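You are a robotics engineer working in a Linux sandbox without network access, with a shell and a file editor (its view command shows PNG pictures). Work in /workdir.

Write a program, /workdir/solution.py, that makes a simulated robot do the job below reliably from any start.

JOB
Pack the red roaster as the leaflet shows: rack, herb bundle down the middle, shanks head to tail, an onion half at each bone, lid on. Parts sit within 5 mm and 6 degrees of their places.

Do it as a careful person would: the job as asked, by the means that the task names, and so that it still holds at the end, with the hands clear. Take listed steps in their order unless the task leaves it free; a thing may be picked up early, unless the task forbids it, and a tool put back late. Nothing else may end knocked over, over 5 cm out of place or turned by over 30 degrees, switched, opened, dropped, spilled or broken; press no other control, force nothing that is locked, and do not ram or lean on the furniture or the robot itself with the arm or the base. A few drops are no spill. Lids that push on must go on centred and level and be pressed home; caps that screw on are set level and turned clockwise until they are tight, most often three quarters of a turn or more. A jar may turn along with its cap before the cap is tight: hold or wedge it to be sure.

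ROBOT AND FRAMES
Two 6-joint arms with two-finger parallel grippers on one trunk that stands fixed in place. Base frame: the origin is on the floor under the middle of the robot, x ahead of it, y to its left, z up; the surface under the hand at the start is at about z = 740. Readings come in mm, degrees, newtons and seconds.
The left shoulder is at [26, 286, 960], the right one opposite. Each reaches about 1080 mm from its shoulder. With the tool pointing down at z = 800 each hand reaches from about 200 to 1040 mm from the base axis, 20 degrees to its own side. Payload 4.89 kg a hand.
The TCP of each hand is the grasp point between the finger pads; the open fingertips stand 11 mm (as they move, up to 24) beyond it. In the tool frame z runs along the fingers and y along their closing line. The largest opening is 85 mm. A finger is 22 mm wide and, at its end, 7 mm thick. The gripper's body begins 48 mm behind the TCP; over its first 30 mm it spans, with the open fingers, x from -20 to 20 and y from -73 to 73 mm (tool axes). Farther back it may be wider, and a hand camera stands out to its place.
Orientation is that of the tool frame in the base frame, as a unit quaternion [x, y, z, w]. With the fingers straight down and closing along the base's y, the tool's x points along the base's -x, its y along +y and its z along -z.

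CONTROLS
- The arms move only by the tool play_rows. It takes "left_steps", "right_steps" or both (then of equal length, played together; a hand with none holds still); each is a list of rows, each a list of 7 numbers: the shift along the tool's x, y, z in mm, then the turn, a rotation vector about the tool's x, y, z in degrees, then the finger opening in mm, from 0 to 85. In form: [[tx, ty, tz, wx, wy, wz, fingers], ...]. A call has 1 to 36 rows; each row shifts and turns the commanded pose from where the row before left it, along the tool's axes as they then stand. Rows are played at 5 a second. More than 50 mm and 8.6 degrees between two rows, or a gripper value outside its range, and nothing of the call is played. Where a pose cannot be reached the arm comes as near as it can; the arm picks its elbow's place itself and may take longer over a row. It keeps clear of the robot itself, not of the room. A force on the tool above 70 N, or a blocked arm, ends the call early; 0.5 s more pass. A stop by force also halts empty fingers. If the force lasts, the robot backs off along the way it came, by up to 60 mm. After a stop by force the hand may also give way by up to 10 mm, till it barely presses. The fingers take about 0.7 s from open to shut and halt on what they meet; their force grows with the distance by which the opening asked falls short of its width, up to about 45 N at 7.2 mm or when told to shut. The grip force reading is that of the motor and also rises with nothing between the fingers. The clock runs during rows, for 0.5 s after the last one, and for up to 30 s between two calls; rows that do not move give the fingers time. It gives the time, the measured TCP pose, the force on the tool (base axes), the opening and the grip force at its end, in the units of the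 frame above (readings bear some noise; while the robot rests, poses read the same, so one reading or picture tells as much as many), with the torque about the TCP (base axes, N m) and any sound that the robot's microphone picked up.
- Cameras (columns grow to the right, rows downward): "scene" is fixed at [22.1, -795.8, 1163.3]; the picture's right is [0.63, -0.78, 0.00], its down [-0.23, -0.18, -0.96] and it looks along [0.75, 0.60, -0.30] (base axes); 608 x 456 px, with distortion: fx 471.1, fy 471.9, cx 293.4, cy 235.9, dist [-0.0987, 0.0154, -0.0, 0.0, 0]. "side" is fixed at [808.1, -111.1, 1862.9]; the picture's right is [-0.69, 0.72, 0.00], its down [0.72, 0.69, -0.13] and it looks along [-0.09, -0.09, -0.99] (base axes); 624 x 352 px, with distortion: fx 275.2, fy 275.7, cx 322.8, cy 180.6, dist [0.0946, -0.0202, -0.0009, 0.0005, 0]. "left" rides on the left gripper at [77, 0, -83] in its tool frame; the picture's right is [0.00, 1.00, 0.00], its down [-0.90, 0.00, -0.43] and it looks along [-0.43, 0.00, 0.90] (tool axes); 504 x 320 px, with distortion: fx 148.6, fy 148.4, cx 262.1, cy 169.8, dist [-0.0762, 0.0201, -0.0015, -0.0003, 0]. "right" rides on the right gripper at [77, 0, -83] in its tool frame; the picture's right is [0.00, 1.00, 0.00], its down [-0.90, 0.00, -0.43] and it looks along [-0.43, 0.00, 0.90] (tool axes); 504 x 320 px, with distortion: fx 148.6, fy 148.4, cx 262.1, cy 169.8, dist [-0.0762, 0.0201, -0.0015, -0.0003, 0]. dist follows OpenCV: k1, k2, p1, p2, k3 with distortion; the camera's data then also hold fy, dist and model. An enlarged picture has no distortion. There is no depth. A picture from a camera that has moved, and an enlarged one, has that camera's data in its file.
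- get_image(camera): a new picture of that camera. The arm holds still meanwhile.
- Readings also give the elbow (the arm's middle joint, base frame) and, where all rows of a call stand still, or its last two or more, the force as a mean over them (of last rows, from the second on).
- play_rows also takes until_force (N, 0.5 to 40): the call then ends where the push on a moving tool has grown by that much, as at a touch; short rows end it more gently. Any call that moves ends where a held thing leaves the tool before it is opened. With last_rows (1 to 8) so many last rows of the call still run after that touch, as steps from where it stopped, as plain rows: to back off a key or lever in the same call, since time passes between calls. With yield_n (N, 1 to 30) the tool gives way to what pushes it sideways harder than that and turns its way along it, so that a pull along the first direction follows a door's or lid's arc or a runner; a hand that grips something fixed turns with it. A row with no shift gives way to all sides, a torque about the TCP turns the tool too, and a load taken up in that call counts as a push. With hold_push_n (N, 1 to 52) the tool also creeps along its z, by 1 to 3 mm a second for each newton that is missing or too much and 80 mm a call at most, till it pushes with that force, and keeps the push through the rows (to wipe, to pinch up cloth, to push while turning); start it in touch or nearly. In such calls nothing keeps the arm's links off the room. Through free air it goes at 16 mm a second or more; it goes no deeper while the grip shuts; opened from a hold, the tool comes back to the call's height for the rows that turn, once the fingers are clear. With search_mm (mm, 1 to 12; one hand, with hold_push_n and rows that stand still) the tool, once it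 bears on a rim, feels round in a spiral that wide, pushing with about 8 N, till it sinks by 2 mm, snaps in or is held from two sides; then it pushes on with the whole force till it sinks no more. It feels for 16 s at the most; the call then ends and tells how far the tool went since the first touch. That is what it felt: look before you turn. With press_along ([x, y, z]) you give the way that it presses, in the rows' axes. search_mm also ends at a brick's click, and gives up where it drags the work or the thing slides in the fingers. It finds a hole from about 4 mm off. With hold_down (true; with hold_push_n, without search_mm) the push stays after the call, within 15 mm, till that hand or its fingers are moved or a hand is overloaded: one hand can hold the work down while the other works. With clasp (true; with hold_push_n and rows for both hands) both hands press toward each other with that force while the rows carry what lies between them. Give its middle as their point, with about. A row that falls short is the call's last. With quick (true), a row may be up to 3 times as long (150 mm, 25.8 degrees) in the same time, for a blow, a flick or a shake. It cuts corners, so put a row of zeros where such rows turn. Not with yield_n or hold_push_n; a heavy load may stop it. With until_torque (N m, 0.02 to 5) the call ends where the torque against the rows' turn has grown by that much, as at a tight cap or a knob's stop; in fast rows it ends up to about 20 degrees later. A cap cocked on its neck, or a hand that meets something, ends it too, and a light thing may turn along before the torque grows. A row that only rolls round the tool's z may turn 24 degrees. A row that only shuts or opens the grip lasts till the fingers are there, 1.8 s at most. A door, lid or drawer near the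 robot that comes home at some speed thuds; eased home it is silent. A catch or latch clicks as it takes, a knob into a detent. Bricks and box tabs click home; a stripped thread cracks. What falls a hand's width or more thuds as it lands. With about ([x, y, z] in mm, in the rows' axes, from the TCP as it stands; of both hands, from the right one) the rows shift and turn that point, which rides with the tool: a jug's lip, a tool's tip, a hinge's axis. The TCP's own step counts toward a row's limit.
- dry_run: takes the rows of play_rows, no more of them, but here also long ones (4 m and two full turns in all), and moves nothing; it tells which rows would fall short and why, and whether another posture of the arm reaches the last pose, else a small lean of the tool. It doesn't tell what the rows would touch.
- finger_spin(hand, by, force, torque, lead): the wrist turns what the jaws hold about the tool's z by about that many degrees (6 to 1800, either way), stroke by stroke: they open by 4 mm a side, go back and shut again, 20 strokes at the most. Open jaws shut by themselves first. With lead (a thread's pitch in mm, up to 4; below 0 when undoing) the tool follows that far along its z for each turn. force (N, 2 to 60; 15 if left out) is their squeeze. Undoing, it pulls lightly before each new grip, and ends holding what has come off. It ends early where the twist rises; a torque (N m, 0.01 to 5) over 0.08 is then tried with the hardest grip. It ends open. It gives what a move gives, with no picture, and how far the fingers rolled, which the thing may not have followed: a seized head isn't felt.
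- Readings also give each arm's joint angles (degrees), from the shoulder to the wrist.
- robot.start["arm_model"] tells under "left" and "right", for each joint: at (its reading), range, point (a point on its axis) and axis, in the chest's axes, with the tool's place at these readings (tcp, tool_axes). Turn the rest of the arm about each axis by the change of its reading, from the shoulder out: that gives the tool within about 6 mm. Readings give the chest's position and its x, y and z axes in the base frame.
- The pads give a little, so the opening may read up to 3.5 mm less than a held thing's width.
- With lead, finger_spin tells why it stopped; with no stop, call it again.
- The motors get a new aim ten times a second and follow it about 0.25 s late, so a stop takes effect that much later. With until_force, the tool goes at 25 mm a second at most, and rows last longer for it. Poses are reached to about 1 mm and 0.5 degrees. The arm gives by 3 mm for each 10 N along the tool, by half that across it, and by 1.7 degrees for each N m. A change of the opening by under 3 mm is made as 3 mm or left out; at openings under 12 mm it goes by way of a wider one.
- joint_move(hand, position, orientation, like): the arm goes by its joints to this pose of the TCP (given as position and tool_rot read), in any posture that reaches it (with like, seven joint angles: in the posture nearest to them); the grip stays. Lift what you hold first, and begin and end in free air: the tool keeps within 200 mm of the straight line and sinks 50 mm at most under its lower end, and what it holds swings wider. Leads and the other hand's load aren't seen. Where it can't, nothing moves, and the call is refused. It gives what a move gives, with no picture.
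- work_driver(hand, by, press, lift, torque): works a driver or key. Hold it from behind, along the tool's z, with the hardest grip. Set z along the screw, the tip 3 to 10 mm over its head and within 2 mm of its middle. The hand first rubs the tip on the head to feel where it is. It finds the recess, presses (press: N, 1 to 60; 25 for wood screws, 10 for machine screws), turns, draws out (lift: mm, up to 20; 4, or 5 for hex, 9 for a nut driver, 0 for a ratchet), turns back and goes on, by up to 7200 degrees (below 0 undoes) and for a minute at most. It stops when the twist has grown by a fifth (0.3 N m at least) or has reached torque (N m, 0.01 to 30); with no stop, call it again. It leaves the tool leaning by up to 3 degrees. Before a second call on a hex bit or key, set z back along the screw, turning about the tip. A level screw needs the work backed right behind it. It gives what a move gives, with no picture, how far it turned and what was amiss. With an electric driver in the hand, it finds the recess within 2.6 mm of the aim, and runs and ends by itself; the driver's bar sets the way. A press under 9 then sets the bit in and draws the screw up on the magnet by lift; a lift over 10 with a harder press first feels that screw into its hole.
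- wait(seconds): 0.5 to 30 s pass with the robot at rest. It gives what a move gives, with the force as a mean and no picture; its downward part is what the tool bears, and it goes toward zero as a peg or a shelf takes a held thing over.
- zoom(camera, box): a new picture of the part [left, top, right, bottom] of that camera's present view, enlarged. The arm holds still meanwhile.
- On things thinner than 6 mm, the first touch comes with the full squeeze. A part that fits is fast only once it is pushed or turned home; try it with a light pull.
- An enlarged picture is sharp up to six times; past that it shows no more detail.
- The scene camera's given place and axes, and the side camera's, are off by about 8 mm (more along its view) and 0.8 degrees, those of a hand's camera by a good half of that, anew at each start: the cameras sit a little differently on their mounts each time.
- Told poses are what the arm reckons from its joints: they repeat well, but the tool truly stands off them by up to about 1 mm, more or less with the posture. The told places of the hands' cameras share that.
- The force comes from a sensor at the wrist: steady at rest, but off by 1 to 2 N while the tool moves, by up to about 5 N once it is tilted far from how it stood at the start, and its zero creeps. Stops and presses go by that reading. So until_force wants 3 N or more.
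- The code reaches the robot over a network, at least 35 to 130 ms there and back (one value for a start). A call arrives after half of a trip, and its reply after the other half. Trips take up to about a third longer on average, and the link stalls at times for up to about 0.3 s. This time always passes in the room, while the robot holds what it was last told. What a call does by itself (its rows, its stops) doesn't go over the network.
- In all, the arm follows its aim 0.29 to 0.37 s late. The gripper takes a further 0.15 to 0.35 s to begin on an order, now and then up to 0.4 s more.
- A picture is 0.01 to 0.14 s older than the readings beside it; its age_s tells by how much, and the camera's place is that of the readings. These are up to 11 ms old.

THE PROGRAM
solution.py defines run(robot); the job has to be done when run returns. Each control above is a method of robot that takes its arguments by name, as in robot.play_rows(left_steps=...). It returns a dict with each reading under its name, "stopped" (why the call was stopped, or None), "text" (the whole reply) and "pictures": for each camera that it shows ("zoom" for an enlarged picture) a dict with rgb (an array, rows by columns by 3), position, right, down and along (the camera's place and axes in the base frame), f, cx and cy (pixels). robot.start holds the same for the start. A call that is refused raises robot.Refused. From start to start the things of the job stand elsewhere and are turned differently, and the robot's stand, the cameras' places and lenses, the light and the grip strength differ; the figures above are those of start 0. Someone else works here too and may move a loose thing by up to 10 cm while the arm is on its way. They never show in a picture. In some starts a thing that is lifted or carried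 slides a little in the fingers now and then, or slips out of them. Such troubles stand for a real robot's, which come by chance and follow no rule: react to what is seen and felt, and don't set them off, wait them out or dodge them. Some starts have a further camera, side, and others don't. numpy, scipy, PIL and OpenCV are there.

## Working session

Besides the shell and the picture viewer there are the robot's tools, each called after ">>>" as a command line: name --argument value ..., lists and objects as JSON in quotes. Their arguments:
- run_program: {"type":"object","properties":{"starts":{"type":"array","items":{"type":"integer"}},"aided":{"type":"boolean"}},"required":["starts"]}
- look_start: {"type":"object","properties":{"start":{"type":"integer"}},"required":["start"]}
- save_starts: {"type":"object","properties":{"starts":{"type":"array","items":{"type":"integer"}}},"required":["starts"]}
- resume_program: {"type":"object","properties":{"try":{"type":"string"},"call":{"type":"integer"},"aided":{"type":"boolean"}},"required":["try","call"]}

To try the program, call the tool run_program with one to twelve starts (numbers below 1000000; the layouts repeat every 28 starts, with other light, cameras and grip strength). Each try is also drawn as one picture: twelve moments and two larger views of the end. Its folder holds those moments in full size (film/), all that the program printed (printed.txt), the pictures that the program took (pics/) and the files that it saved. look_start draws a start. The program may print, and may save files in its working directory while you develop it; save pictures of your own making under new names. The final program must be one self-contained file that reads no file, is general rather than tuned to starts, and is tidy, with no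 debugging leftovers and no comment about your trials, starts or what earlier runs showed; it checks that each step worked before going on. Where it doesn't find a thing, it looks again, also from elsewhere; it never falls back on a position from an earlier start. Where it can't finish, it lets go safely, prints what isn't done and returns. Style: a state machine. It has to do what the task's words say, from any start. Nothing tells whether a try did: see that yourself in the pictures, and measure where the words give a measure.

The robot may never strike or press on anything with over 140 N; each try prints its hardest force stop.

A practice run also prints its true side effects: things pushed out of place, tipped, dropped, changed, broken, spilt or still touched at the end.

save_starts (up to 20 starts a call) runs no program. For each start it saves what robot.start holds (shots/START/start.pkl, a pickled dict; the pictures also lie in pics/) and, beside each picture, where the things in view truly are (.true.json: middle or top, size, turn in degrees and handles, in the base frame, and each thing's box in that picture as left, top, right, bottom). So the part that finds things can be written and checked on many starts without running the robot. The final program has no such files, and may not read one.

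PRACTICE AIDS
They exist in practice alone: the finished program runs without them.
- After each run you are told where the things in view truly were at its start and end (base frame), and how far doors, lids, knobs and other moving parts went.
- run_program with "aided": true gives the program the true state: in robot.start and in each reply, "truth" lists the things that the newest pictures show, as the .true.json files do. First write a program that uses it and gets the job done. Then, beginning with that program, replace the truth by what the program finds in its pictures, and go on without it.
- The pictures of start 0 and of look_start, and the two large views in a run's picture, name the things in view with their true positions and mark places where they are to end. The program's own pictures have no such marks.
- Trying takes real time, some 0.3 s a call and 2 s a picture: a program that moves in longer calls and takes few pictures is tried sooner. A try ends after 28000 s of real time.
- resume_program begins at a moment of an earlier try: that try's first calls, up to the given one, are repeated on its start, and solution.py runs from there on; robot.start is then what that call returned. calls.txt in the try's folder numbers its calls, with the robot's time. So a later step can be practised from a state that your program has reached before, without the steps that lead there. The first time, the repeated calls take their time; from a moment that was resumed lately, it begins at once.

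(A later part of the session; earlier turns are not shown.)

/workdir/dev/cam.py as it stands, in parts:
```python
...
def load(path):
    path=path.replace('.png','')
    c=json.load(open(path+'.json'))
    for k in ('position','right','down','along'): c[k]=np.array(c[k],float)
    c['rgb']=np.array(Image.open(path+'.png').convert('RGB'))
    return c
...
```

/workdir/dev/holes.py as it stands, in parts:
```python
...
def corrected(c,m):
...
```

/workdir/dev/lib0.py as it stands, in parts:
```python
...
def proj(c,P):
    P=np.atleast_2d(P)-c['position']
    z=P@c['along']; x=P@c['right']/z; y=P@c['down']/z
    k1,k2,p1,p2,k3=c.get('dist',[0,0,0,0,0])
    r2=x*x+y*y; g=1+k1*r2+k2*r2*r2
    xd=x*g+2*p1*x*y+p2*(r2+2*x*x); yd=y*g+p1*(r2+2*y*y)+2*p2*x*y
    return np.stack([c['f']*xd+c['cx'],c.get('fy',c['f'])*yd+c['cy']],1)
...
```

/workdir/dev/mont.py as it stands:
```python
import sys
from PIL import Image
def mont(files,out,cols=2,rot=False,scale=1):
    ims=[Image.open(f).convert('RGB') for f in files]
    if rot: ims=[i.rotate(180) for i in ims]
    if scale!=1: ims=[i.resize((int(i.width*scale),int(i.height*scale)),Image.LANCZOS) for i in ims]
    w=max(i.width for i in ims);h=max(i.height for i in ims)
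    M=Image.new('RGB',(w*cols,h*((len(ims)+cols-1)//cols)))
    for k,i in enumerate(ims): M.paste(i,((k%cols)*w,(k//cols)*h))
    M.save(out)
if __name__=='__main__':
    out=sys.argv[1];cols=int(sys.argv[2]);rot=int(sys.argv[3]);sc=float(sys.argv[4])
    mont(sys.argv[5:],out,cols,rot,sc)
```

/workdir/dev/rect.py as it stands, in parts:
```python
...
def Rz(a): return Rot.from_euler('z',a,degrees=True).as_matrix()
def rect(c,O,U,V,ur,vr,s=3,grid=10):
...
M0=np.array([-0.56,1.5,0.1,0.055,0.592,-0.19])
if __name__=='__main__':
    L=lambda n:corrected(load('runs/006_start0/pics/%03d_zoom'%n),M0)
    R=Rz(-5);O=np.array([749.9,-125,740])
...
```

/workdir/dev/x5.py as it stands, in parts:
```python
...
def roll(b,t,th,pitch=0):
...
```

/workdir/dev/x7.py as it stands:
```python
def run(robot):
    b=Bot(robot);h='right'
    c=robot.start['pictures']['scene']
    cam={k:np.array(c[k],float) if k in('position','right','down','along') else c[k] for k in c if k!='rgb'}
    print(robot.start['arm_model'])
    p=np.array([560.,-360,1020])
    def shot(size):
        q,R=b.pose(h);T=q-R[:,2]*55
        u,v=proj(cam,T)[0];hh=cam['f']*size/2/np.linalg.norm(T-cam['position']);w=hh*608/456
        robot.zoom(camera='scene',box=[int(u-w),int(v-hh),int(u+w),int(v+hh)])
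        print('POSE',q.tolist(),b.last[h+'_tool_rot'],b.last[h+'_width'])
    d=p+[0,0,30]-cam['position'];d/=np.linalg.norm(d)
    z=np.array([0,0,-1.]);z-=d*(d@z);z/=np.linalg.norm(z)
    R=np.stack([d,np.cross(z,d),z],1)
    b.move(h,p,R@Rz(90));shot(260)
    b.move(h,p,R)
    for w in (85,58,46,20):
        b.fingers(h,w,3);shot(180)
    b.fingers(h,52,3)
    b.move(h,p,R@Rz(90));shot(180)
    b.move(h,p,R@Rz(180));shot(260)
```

```bash
cd /workdir; ls runs/011_start0/pics; python3 dev/mont.py pics/m.png 3 0 1 $(ls runs/011_start0/pics/*zoom.png); head -c 1200 runs/011_start0/printed.txt
```

```text
000_left.json
000_left.png
000_right.json
000_right.png
000_scene.json
000_scene.png
000_side.json
000_side.png
002_zoom.json
002_zoom.png
006_zoom.json
006_zoom.png
008_zoom.json
008_zoom.png
011_zoom.json
011_zoom.png
013_zoom.json
013_zoom.png
017_zoom.json
017_zoom.png
019_zoom.json
019_zoom.png
{'left': {'at': [14.33, 6.8, 0.0, 99.4, 106.23, 89.98, 14.28], 'range': [[-170.0, 170.0], [-95.0, 112.0], [0.0, 0.0], [2.0, 164.0], [-66.0, 273.0], [-170.0, 170.0], [-175.0, 175.0]], 'point': [[60.0, 420.0, 0.0], [25.8, 286.3, 0.0], [25.8, 286.3, 0.0], [107.0, 400.8, 422.0], [471.8, 307.6, 312.6], [440.3, 184.5, 312.6], [537.3, 159.7, 212.7]], 'axis': [[0.0, 0.0, -1.0], [0.2476, 0.9689, 0.0], [0.0, 0.0, 0.0], [0.2476, 0.9689, 0.0], [-0.2476, -0.9689, 0.0], [0.9689, -0.2476, 0.0006], [-0.0005, 0.0005, 1.0]], 'slides': [False, False, False, False, False, False, False], 'tcp': [537.3, 159.6, 70.7], 'tool_axes': [[-1.0, 0.0008, -0.0005], [0.0008, 1.0, -0.0005], [0.0005, -0.0005, -1.0]]}, 'right': {'at': [-1.39, 4.99, 0.0, 95.2, 100.16, 89.96, -1.34], 'range': [[-170.0, 170.0], [-95.0, 112.0], [0.0, 0.0], [2.0, 164.0], [-66.0, 273.0], [-170.0, 170.0], [-175.0, 175.0]], 'point': [[60.0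, -420.0, 0.0], [63.4, -282.0, 0.0], [63.4, -282.0, 0.0], [97.1, -413.9, 423.4], [482.8, -423.3, 354.1], [485.9, -296.3, 354.1], [585.8, -298.7, 254.0]], 'axis': [[0.0, 0.0, 1.0], [0.0243, 0.9997, 0.0], [0.0, 0.0, 0.0], [0.0243, 0.9997, 0.0], [-0.0243, -0.9997, 0.0], [-0.9997, 0.0243, 0.0005], [-0.0004, 0.0
```

View /workdir/pics/m.png

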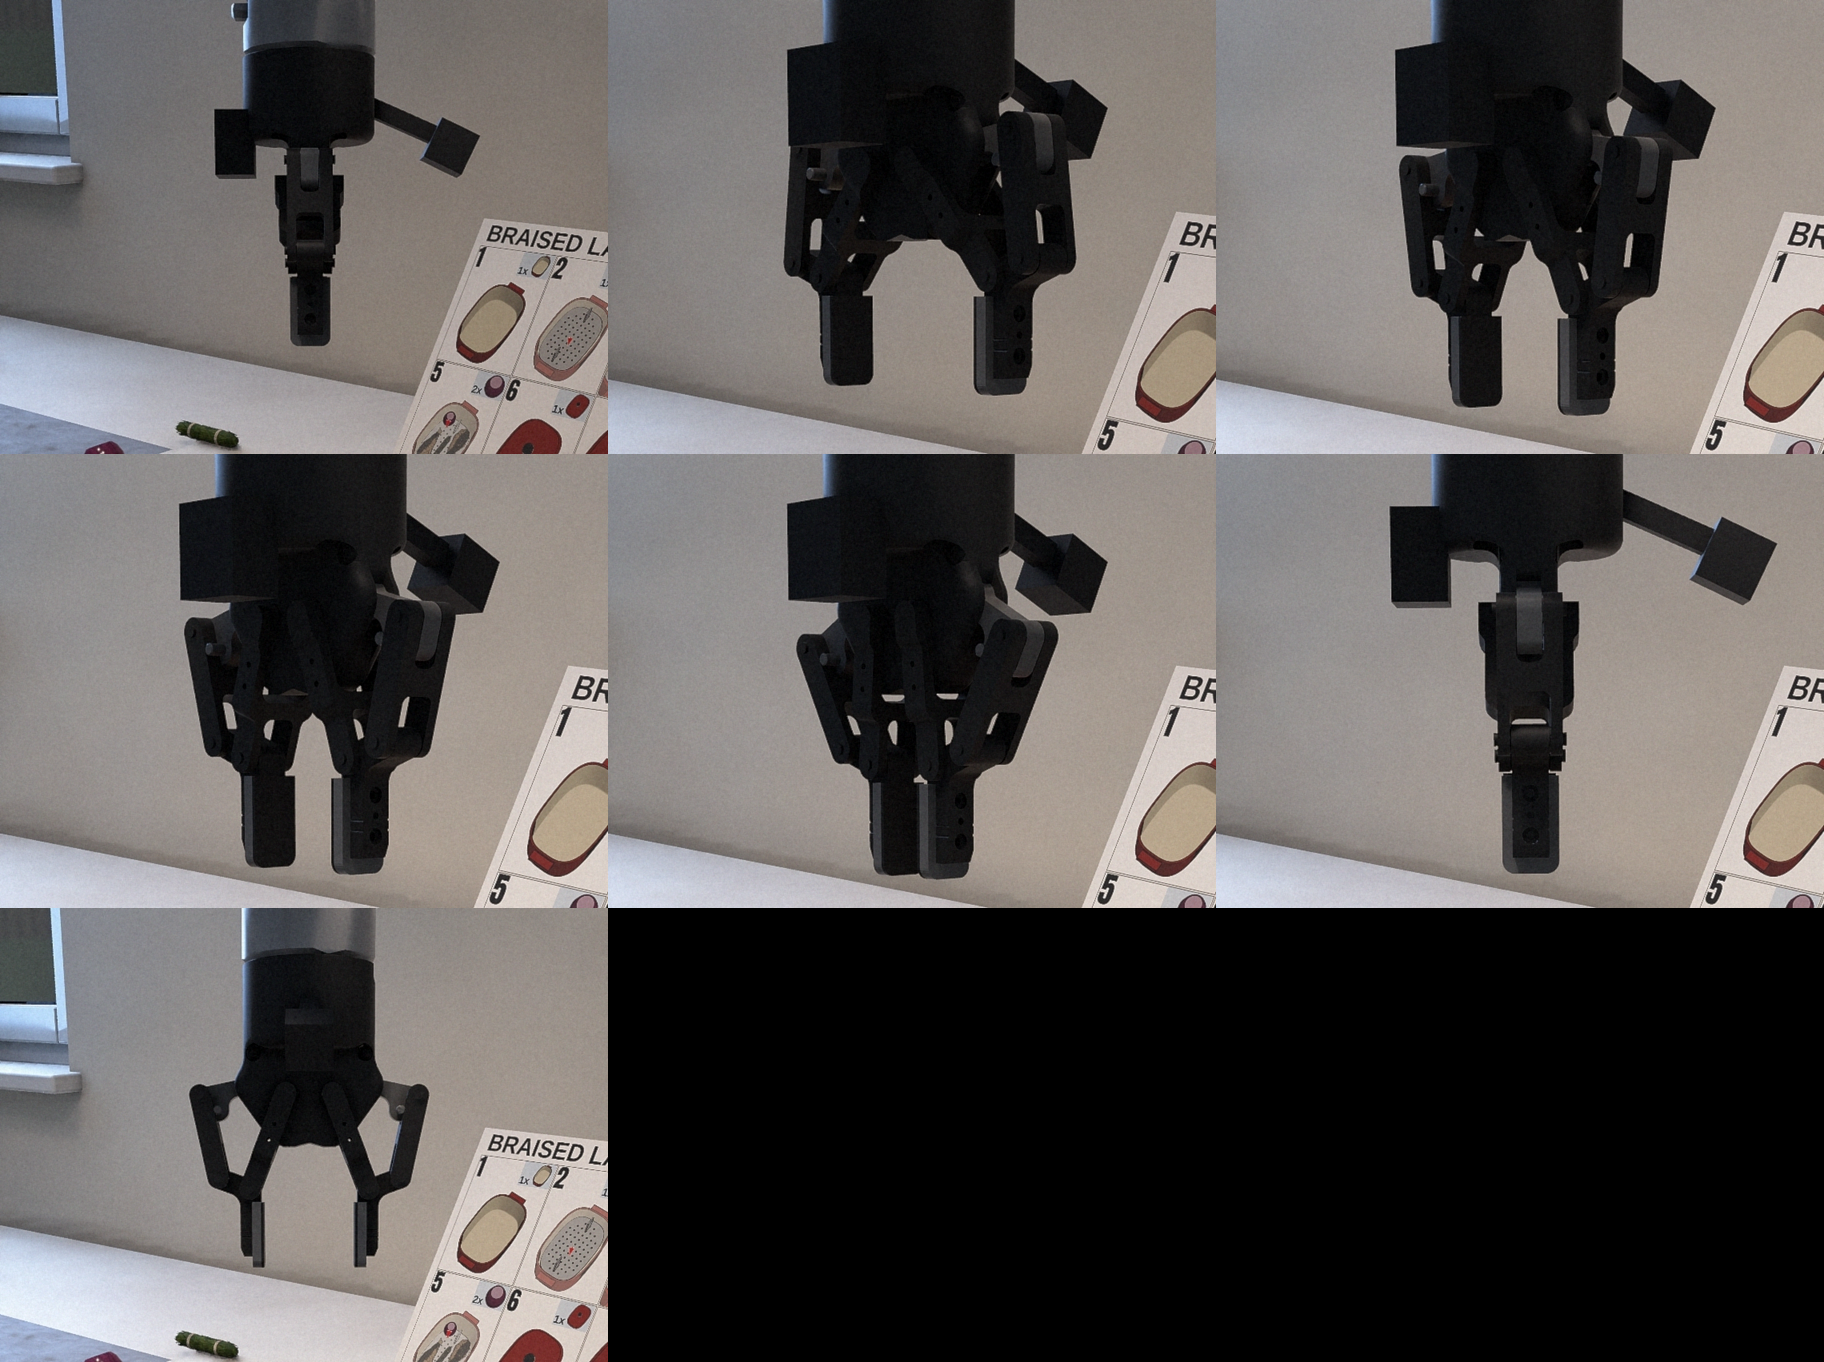

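```bash
cd /workdir; cat > dev/g.py <<'E'
import sys; sys.path.insert(0,'/workdir/dev')
from rect import *
L=lambda n:load('runs/011_start0/pics/%03d_zoom'%n)
R=Rot.from_quat([-0.332, 0.94, -0.026, -0.079]).as_matrix();p=np.array([559.8, -359.8, 1020.5])
a=rect(L(19),p,-R[:,1],-R[:,2],(-90,90),(-40,150),5)
R=Rot.from_quat([0.9, -0.428, -0.033, 0.074]).as_matrix();p=np.array([560.0, -360.0, 1020.3])
b=rect(L(2),p,R[:,0],-R[:,2],(-70,120),(-40,150),5)
Image.fromarray(np.clip(np.hstack([a,b])*1.5,0,255).astype(np.uint8)).save('pics/m.png')
E
python3 dev/g.py
```

```text
(no output)
```

View /workdir/pics/m.png

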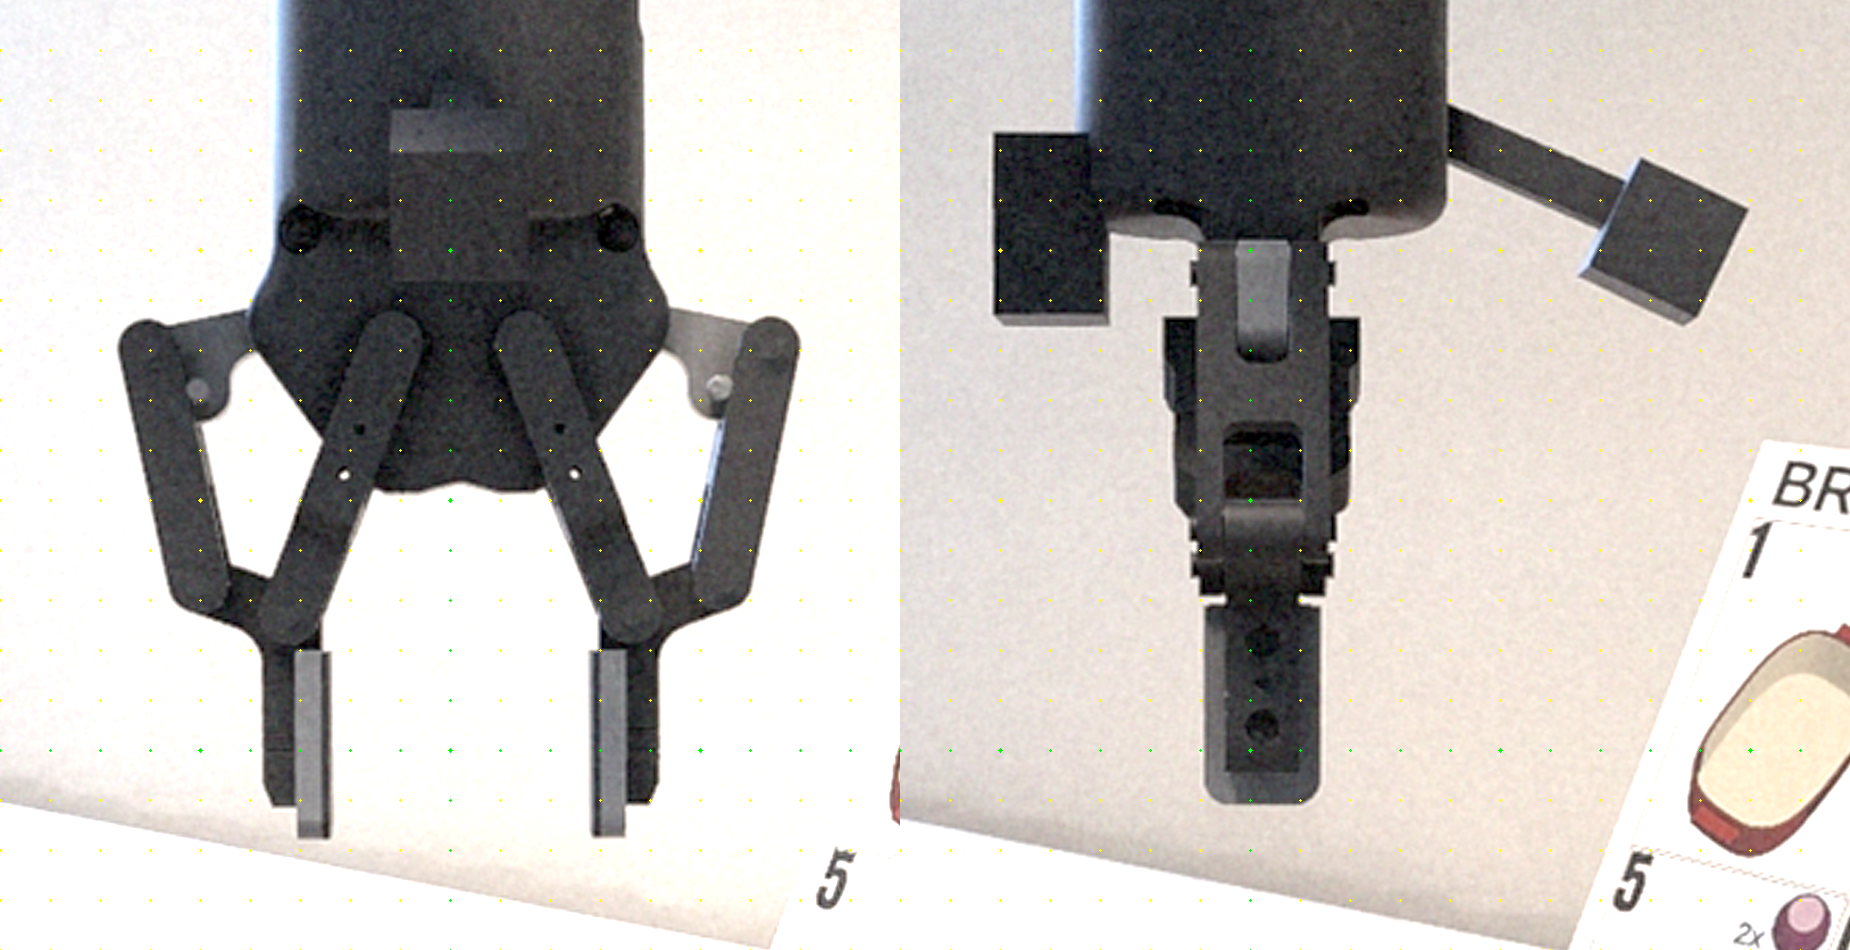

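```bash
cd /workdir; python3 dev/mont.py pics/m.png 4 1 1 $(ls runs/006_start0/pics/*zoom.png | sed -n 13,29p) $(ls runs/007_start0/pics/*zoom.png | head -7); ls runs/006_start0/pics/*zoom.png | sed -n 13,29p | xargs -n1 basename | tr '\n' ' '; ls runs/007_start0/pics/*.png | xargs -n1 basename | tr '\n' ' '
```

```text
046_zoom.png 049_zoom.png 053_zoom.png 056_zoom.png 059_zoom.png 063_zoom.png 066_zoom.png 069_zoom.png 073_zoom.png 076_zoom.png 080_zoom.png 083_zoom.png 086_zoom.png 090_zoom.png 093_zoom.png 096_zoom.png 100_zoom.png 000_left.png 000_right.png 000_scene.png 000_side.png 003_right.png 006_right.png 008_right.png 009_side.png 012_side.png 013_right.png 014_zoom.png 017_side.png 019_side.png 020_right.png 021_zoom.png 024_side.png 026_side.png 027_right.png 029_side.png 035_zoom.png 036_side.png 039_right.png 042_right.png 044_right.png 045_side.png 049_side.png 050_right.png 051_zoom.png 056_side.png 058_side.png 060_side.png 
```

View /workdir/pics/m.png

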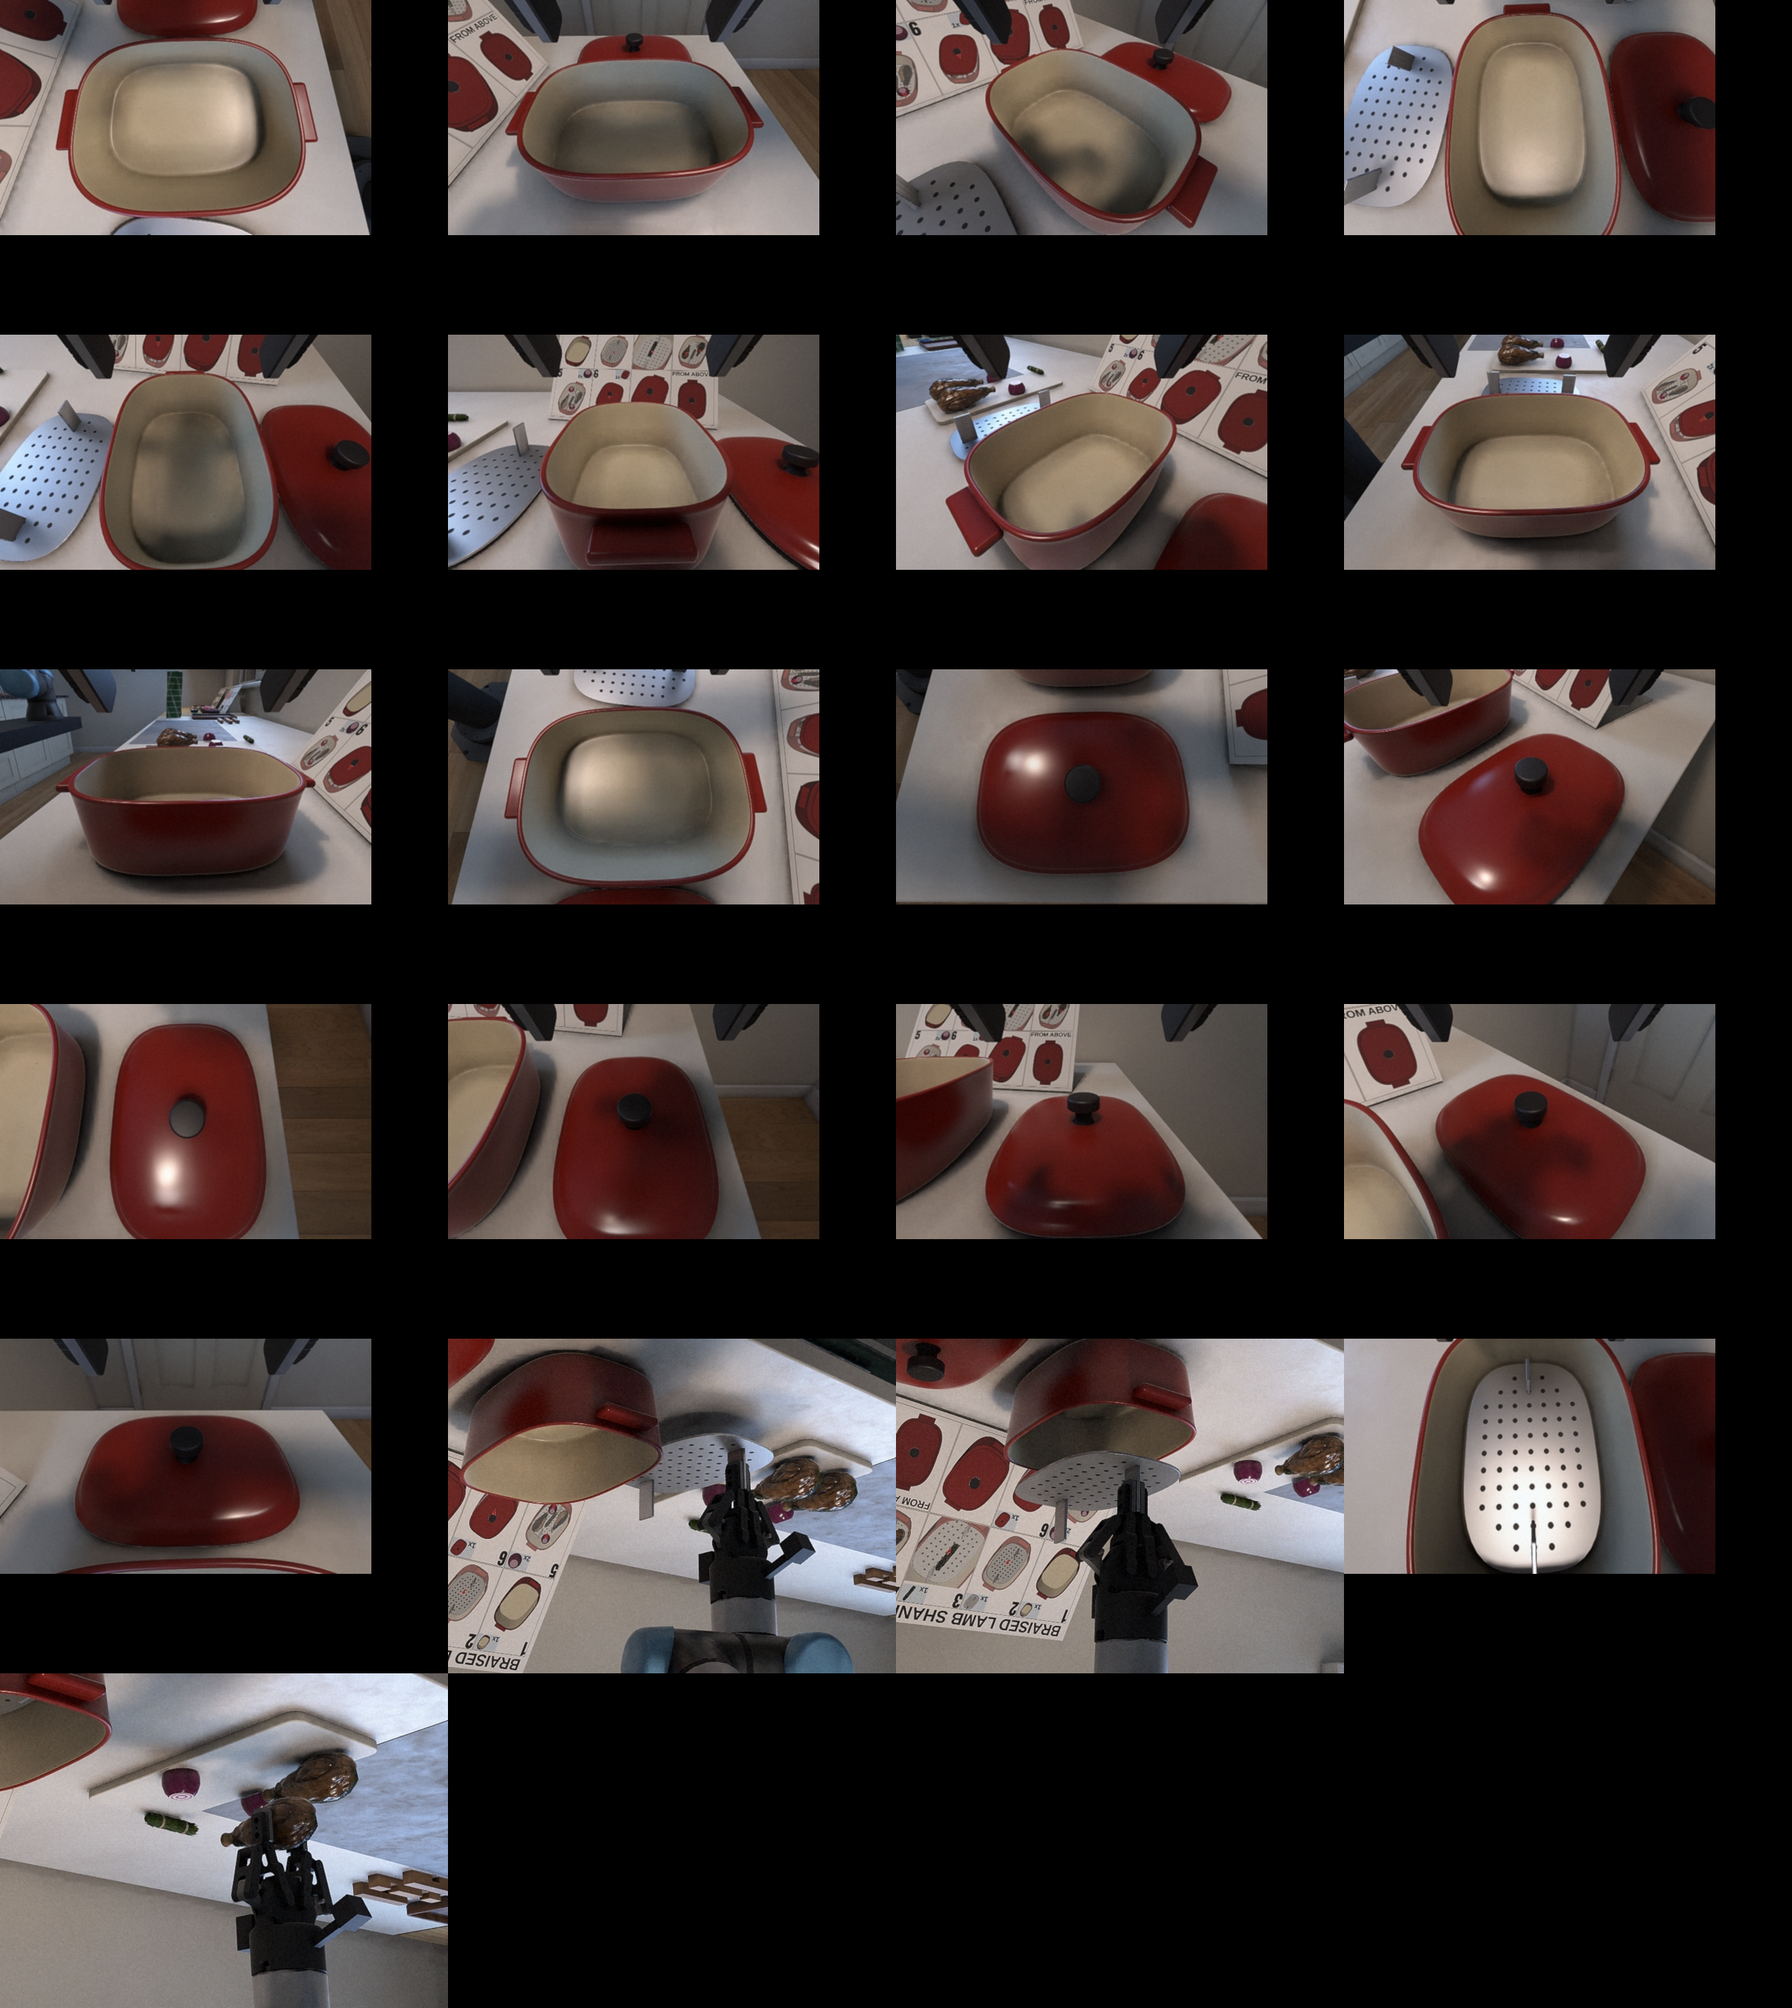

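```bash
cd /workdir; cat > dev/fitrim.py <<'E'
import sys; sys.path.insert(0,'/workdir/dev')
from rect import *
from scipy.ndimage import map_coordinates, gaussian_filter1d
L=lambda n:corrected(load('runs/006_start0/pics/%03d_zoom'%n),M0)
T=np.linspace(0,2*np.pi,160,endpoint=False)
def curve(x):
    a,b,n=x[4:7]
    r=(np.abs(np.cos(T)/a)**n+np.abs(np.sin(T)/b)**n)**(-1/n)
    return np.c_[r*np.cos(T),r*np.sin(T),0*T]@Rz(x[3]).T+x[:3]
def edge(c,x,sg):
    P=curve(x);t=np.roll(P,-1,0)-np.roll(P,1,0);v=P-c['position']
    N=np.cross(v,t);N/=np.linalg.norm(N,axis=1,keepdims=True)
    N*=np.sign(((P-x[:3])*N).sum(1))[:,None]
    uv=proj(c,P+sg*x[7]*N);n=proj(c,P+N)-proj(c,P);n/=np.linalg.norm(n,axis=1,keepdims=True)
    return uv,n
def fit(cs,x,sg):
  for W in (8,5,3,3):
    obs=[]
    for c in cs:
        uv,n=edge(c,x,sg);s=np.arange(-W-3,W+3.1,.5)
        q=uv[:,None]+n[:,None]*s[None,:,None]
        g=map_coordinates(c['rgb'][...,1].astype(float),[q[...,1],q[...,0]],order=1,cval=np.nan)
        d=gaussian_filter1d(g,1.5,axis=1,order=1)*sg
        d[:,:6]=0;d[:,-6:]=0
        ok=np.isfinite(d).all(1);d=np.nan_to_num(d);k=d.argmax(1);ok&=d.max(1)>2
        obs.append((ok,(uv+n*s[k][:,None])[ok],n[ok]))
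    def res(x): return np.concatenate([((edge(c,x,sg)[0][o[0]]-o[1])*o[2]).sum(1) for c,o in zip(cs,obs)])
    r=least_squares(res,x,loss='cauchy',f_scale=0.7);x=r.x;print(x.round(2),np.median(np.abs(r.fun)),len(r.fun))
  return x
cs=[L(n) for n in (46,49,53,56,59,63,66,69,73,76)]
x=fit(cs,np.array([752,-324,826,2,124,89,3.2,2]),-1)
cl=[L(n) for n in (80,83,86,90,93,96,100)]
y=fit(cl,np.array([753,-538,747,1,126,91,3.2,2]),1)
ims=[]
for c in (cs[0],cs[9]):
    for z in (4,):
        ims.append(rect(c,[x[0],x[1],740+z],Rz(x[3])[:,0],Rz(x[3])[:,1],(-130,130),(-90,90),3.5))
R=Rz(x[3])
ims2=[rect(cs[8],[x[0],x[1],740],R[:,0],R[:,2],(-150,150),(-20,100),3.03),rect(cl[4],[y[0],y[1],740],Rz(y[3])[:,1],R[:,2],(-100,100),(-10,70),4.55)]
a=np.hstack(ims);b=np.hstack([i[:363,:909] for i in ims2]);w=min(a.shape[1],b.shape[1])
Image.fromarray(np.vstack([a[:,:w],b[:,:w]])).save('pics/m.png')
E
python3 dev/fitrim.py; python3 - <<'E'
import pickle
for s in range(0,28,3):
    st=pickle.load(open(f'/workdir/shots/{s}/start.pkl','rb'))
    print(s,st['chest position'],st['chest axes'],st['arm_model']['right']['point'][0],st['left_position'],st['right_position'],st['left_tool_rot'],{k:(v['f'],v['rgb'].shape[:2]) for k,v in st['pictures'].items()})
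E
```

```text
[ 7.5205e+02 -3.2397e+02  8.2735e+02  2.1400e+00  1.2256e+02  8.7070e+01
  3.1000e+00 -1.3000e-01] 0.3623191149390974 1545
[ 7.5207e+02 -3.2396e+02  8.2733e+02  2.1300e+00  1.2266e+02  8.7160e+01
  3.0900e+00 -3.0000e-02] 0.41292652711854255 1537
[ 7.5209e+02 -3.2396e+02  8.2733e+02  2.1600e+00  1.2269e+02  8.7190e+01
  3.0900e+00  1.0000e-02] 0.38873001247876776 1520
[ 7.5210e+02 -3.2395e+02  8.2733e+02  2.1500e+00  1.2267e+02  8.7190e+01
  3.0900e+00  1.0000e-02] 0.02943713317779218 1521
[ 752.14 -537.95  750.14    1.77  123.72   88.12    3.16    4.64] 0.3957339984379085 1006
[ 752.18 -537.81  750.22    1.73  123.11   87.66    3.16    4.98] 0.46000768798346636 1007
[ 752.12 -537.79  750.3     1.69  123.15   87.68    3.16    4.89] 0.4772863817371837 998
[ 752.11 -537.79  750.29    1.72  123.04   87.59    3.16    4.98] 0.49280726471228886 995
0 [-0.1, -0.1, 959.9] [[1.0, 0.0, 0.0], [0.0, 1.0, 0.0], [0.0, 0.0, 1.0]] [60.0, -420.0, 0.0] [537.2, 159.5, 1030.6] [585.9, -298.6, 1072.0] [0.0, 1.0, 0.0, 0.0] {'scene': (471.1, (456, 608)), 'right': (148.6, (320, 504)), 'left': (148.6, (320, 504)), 'side': (275.2, (352, 624))}
3 [-0.1, 0.2, 960.0] [[1.0, 0.0, 0.0], [0.0, 1.0, 0.0], [0.0, 0.0, 1.0]] [60.0, -420.0, 0.0] [510.8, 232.1, 1115.1] [531.5, -178.2, 1029.1] [-0.001, 1.0, 0.0, 0.001] {'scene': (569.8, (456, 608)), 'right': (148.6, (320, 504)), 'left': (148.6, (320, 504)), 'side': (398.1, (352, 624))}
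6 [-0.1, 0.1, 960.0] [[1.0, 0.0, 0.0], [0.0, 1.0, 0.0], [0.0, 0.0, 1.0]] [60.0, -420.0, 0.0] [655.4, 344.6, 1034.5] [531.8, -177.5, 1031.3] [0.0, 1.0, 0.0, 0.0] {'scene': (474.0, (456, 608)), 'right': (148.6, (320, 504)), 'left': (148.6, (320, 504)), 'side': (358.4, (352, 624))}
9 [0.2, 0.0, 959.9] [[1.0, 0.0004, 0.0], [-0.0004, 1.0, 0.0], [0.0, 0.0, 1.0]] [60.0, -420.0, 0.0] [609.6, 112.1, 1035.3] [541.8, -380.9, 1068.0] [0.0, 1.0, 0.0, 0.0] {'scene': (566.9, (456, 608)), 'right': (148.6, (320, 504)), 'left': (148.6, (320, 504)), 'side': (462.7, (352, 624))}
12 [-0.1, 0.1, 959.9] [[1.0, 0.0, 0.0], [0.0, 1.0, 0.0], [0.0, 0.0, 1.0]] [60.0, -420.0, 0.0] [573.5, 236.4, 1051.8] [512.8, -226.4, 1109.8] [-0.001, 1.0, 0.0, 0.001] {'scene': (569.8, (456, 608)), 'right': (148.6, (320, 504)), 'left': (148.6, (320, 504)), 'side': (436.1, (352, 624))}
15 [0.1, 0.1, 960.1] [[1.0, 0.0, 0.0], [0.0, 1.0, 0.0], [0.0, 0.0, 1.0]] [60.0, -420.0, 0.0] [635.0, 356.1, 1087.6] [523.0, -203.9, 1054.8] [-0.001, 1.0, 0.0, 0.0] {'scene': (569.8, (456, 608)), 'right': (148.6, (320, 504)), 'left': (148.6, (320, 504)), 'side': (472.6, (352, 624))}
18 [-0.2, -0.2, 960.0] [[1.0, 0.0, 0.0], [0.0, 1.0, 0.0], [0.0, 0.0, 1.0]] [60.0, -420.0, 0.0] [592.7, 180.3, 1056.6] [662.0, -419.4, 1037.4] [0.0, 1.0, 0.0, 0.0] {'scene': (496.9, (456, 608)), 'right': (148.6, (320, 504)), 'left': (148.6, (320, 504)), 'side': (404.5, (352, 624))}
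21 [0.1, 0.1, 959.9] [[1.0, 0.0, 0.0], [0.0, 1.0, 0.0], [0.0, 0.0, 1.0]] [60.0, -420.0, 0.0] [554.3, 346.1, 1076.1] [596.9, -176.6, 1067.7] [0.0, 1.0, 0.0, 0.0] {'scene': (508.3, (456, 608)), 'right': (148.6, (320, 504)), 'left': (148.6, (320, 504)), 'side': (472.6, (352, 624))}
24 [-0.3, 0.0, 960.1] [[1.0, 0.0, 0.0], [0.0, 1.0, 0.0], [0.0, 0.0, 1.0]] [60.0, -420.0, 0.0] [516.9, 217.4, 1078.2] [567.2, -276.9, 1082.6] [0.0, 1.0, 0.0, 0.0] {'scene': (475.1, (456, 608)), 'right': (148.6, (320, 504)), 'left': (148.6, (320, 504)), 'side': (381.4, (352, 624))}
27 [-0.1, -0.2, 959.9] [[1.0, 0.0004, 0.0], [-0.0004, 1.0, 0.0], [0.0, 0.0, 1.0]] [60.0, -420.0, 0.0] [521.3, 206.4, 1091.4] [597.8, -332.5, 1017.5] [-0.001, 1.0, 0.001, 0.0] {'scene': (504.5, (456, 608)), 'right': (148.6, (320, 504)), 'left': (148.6, (320, 504)), 'side': (472.6, (352, 624))}
```

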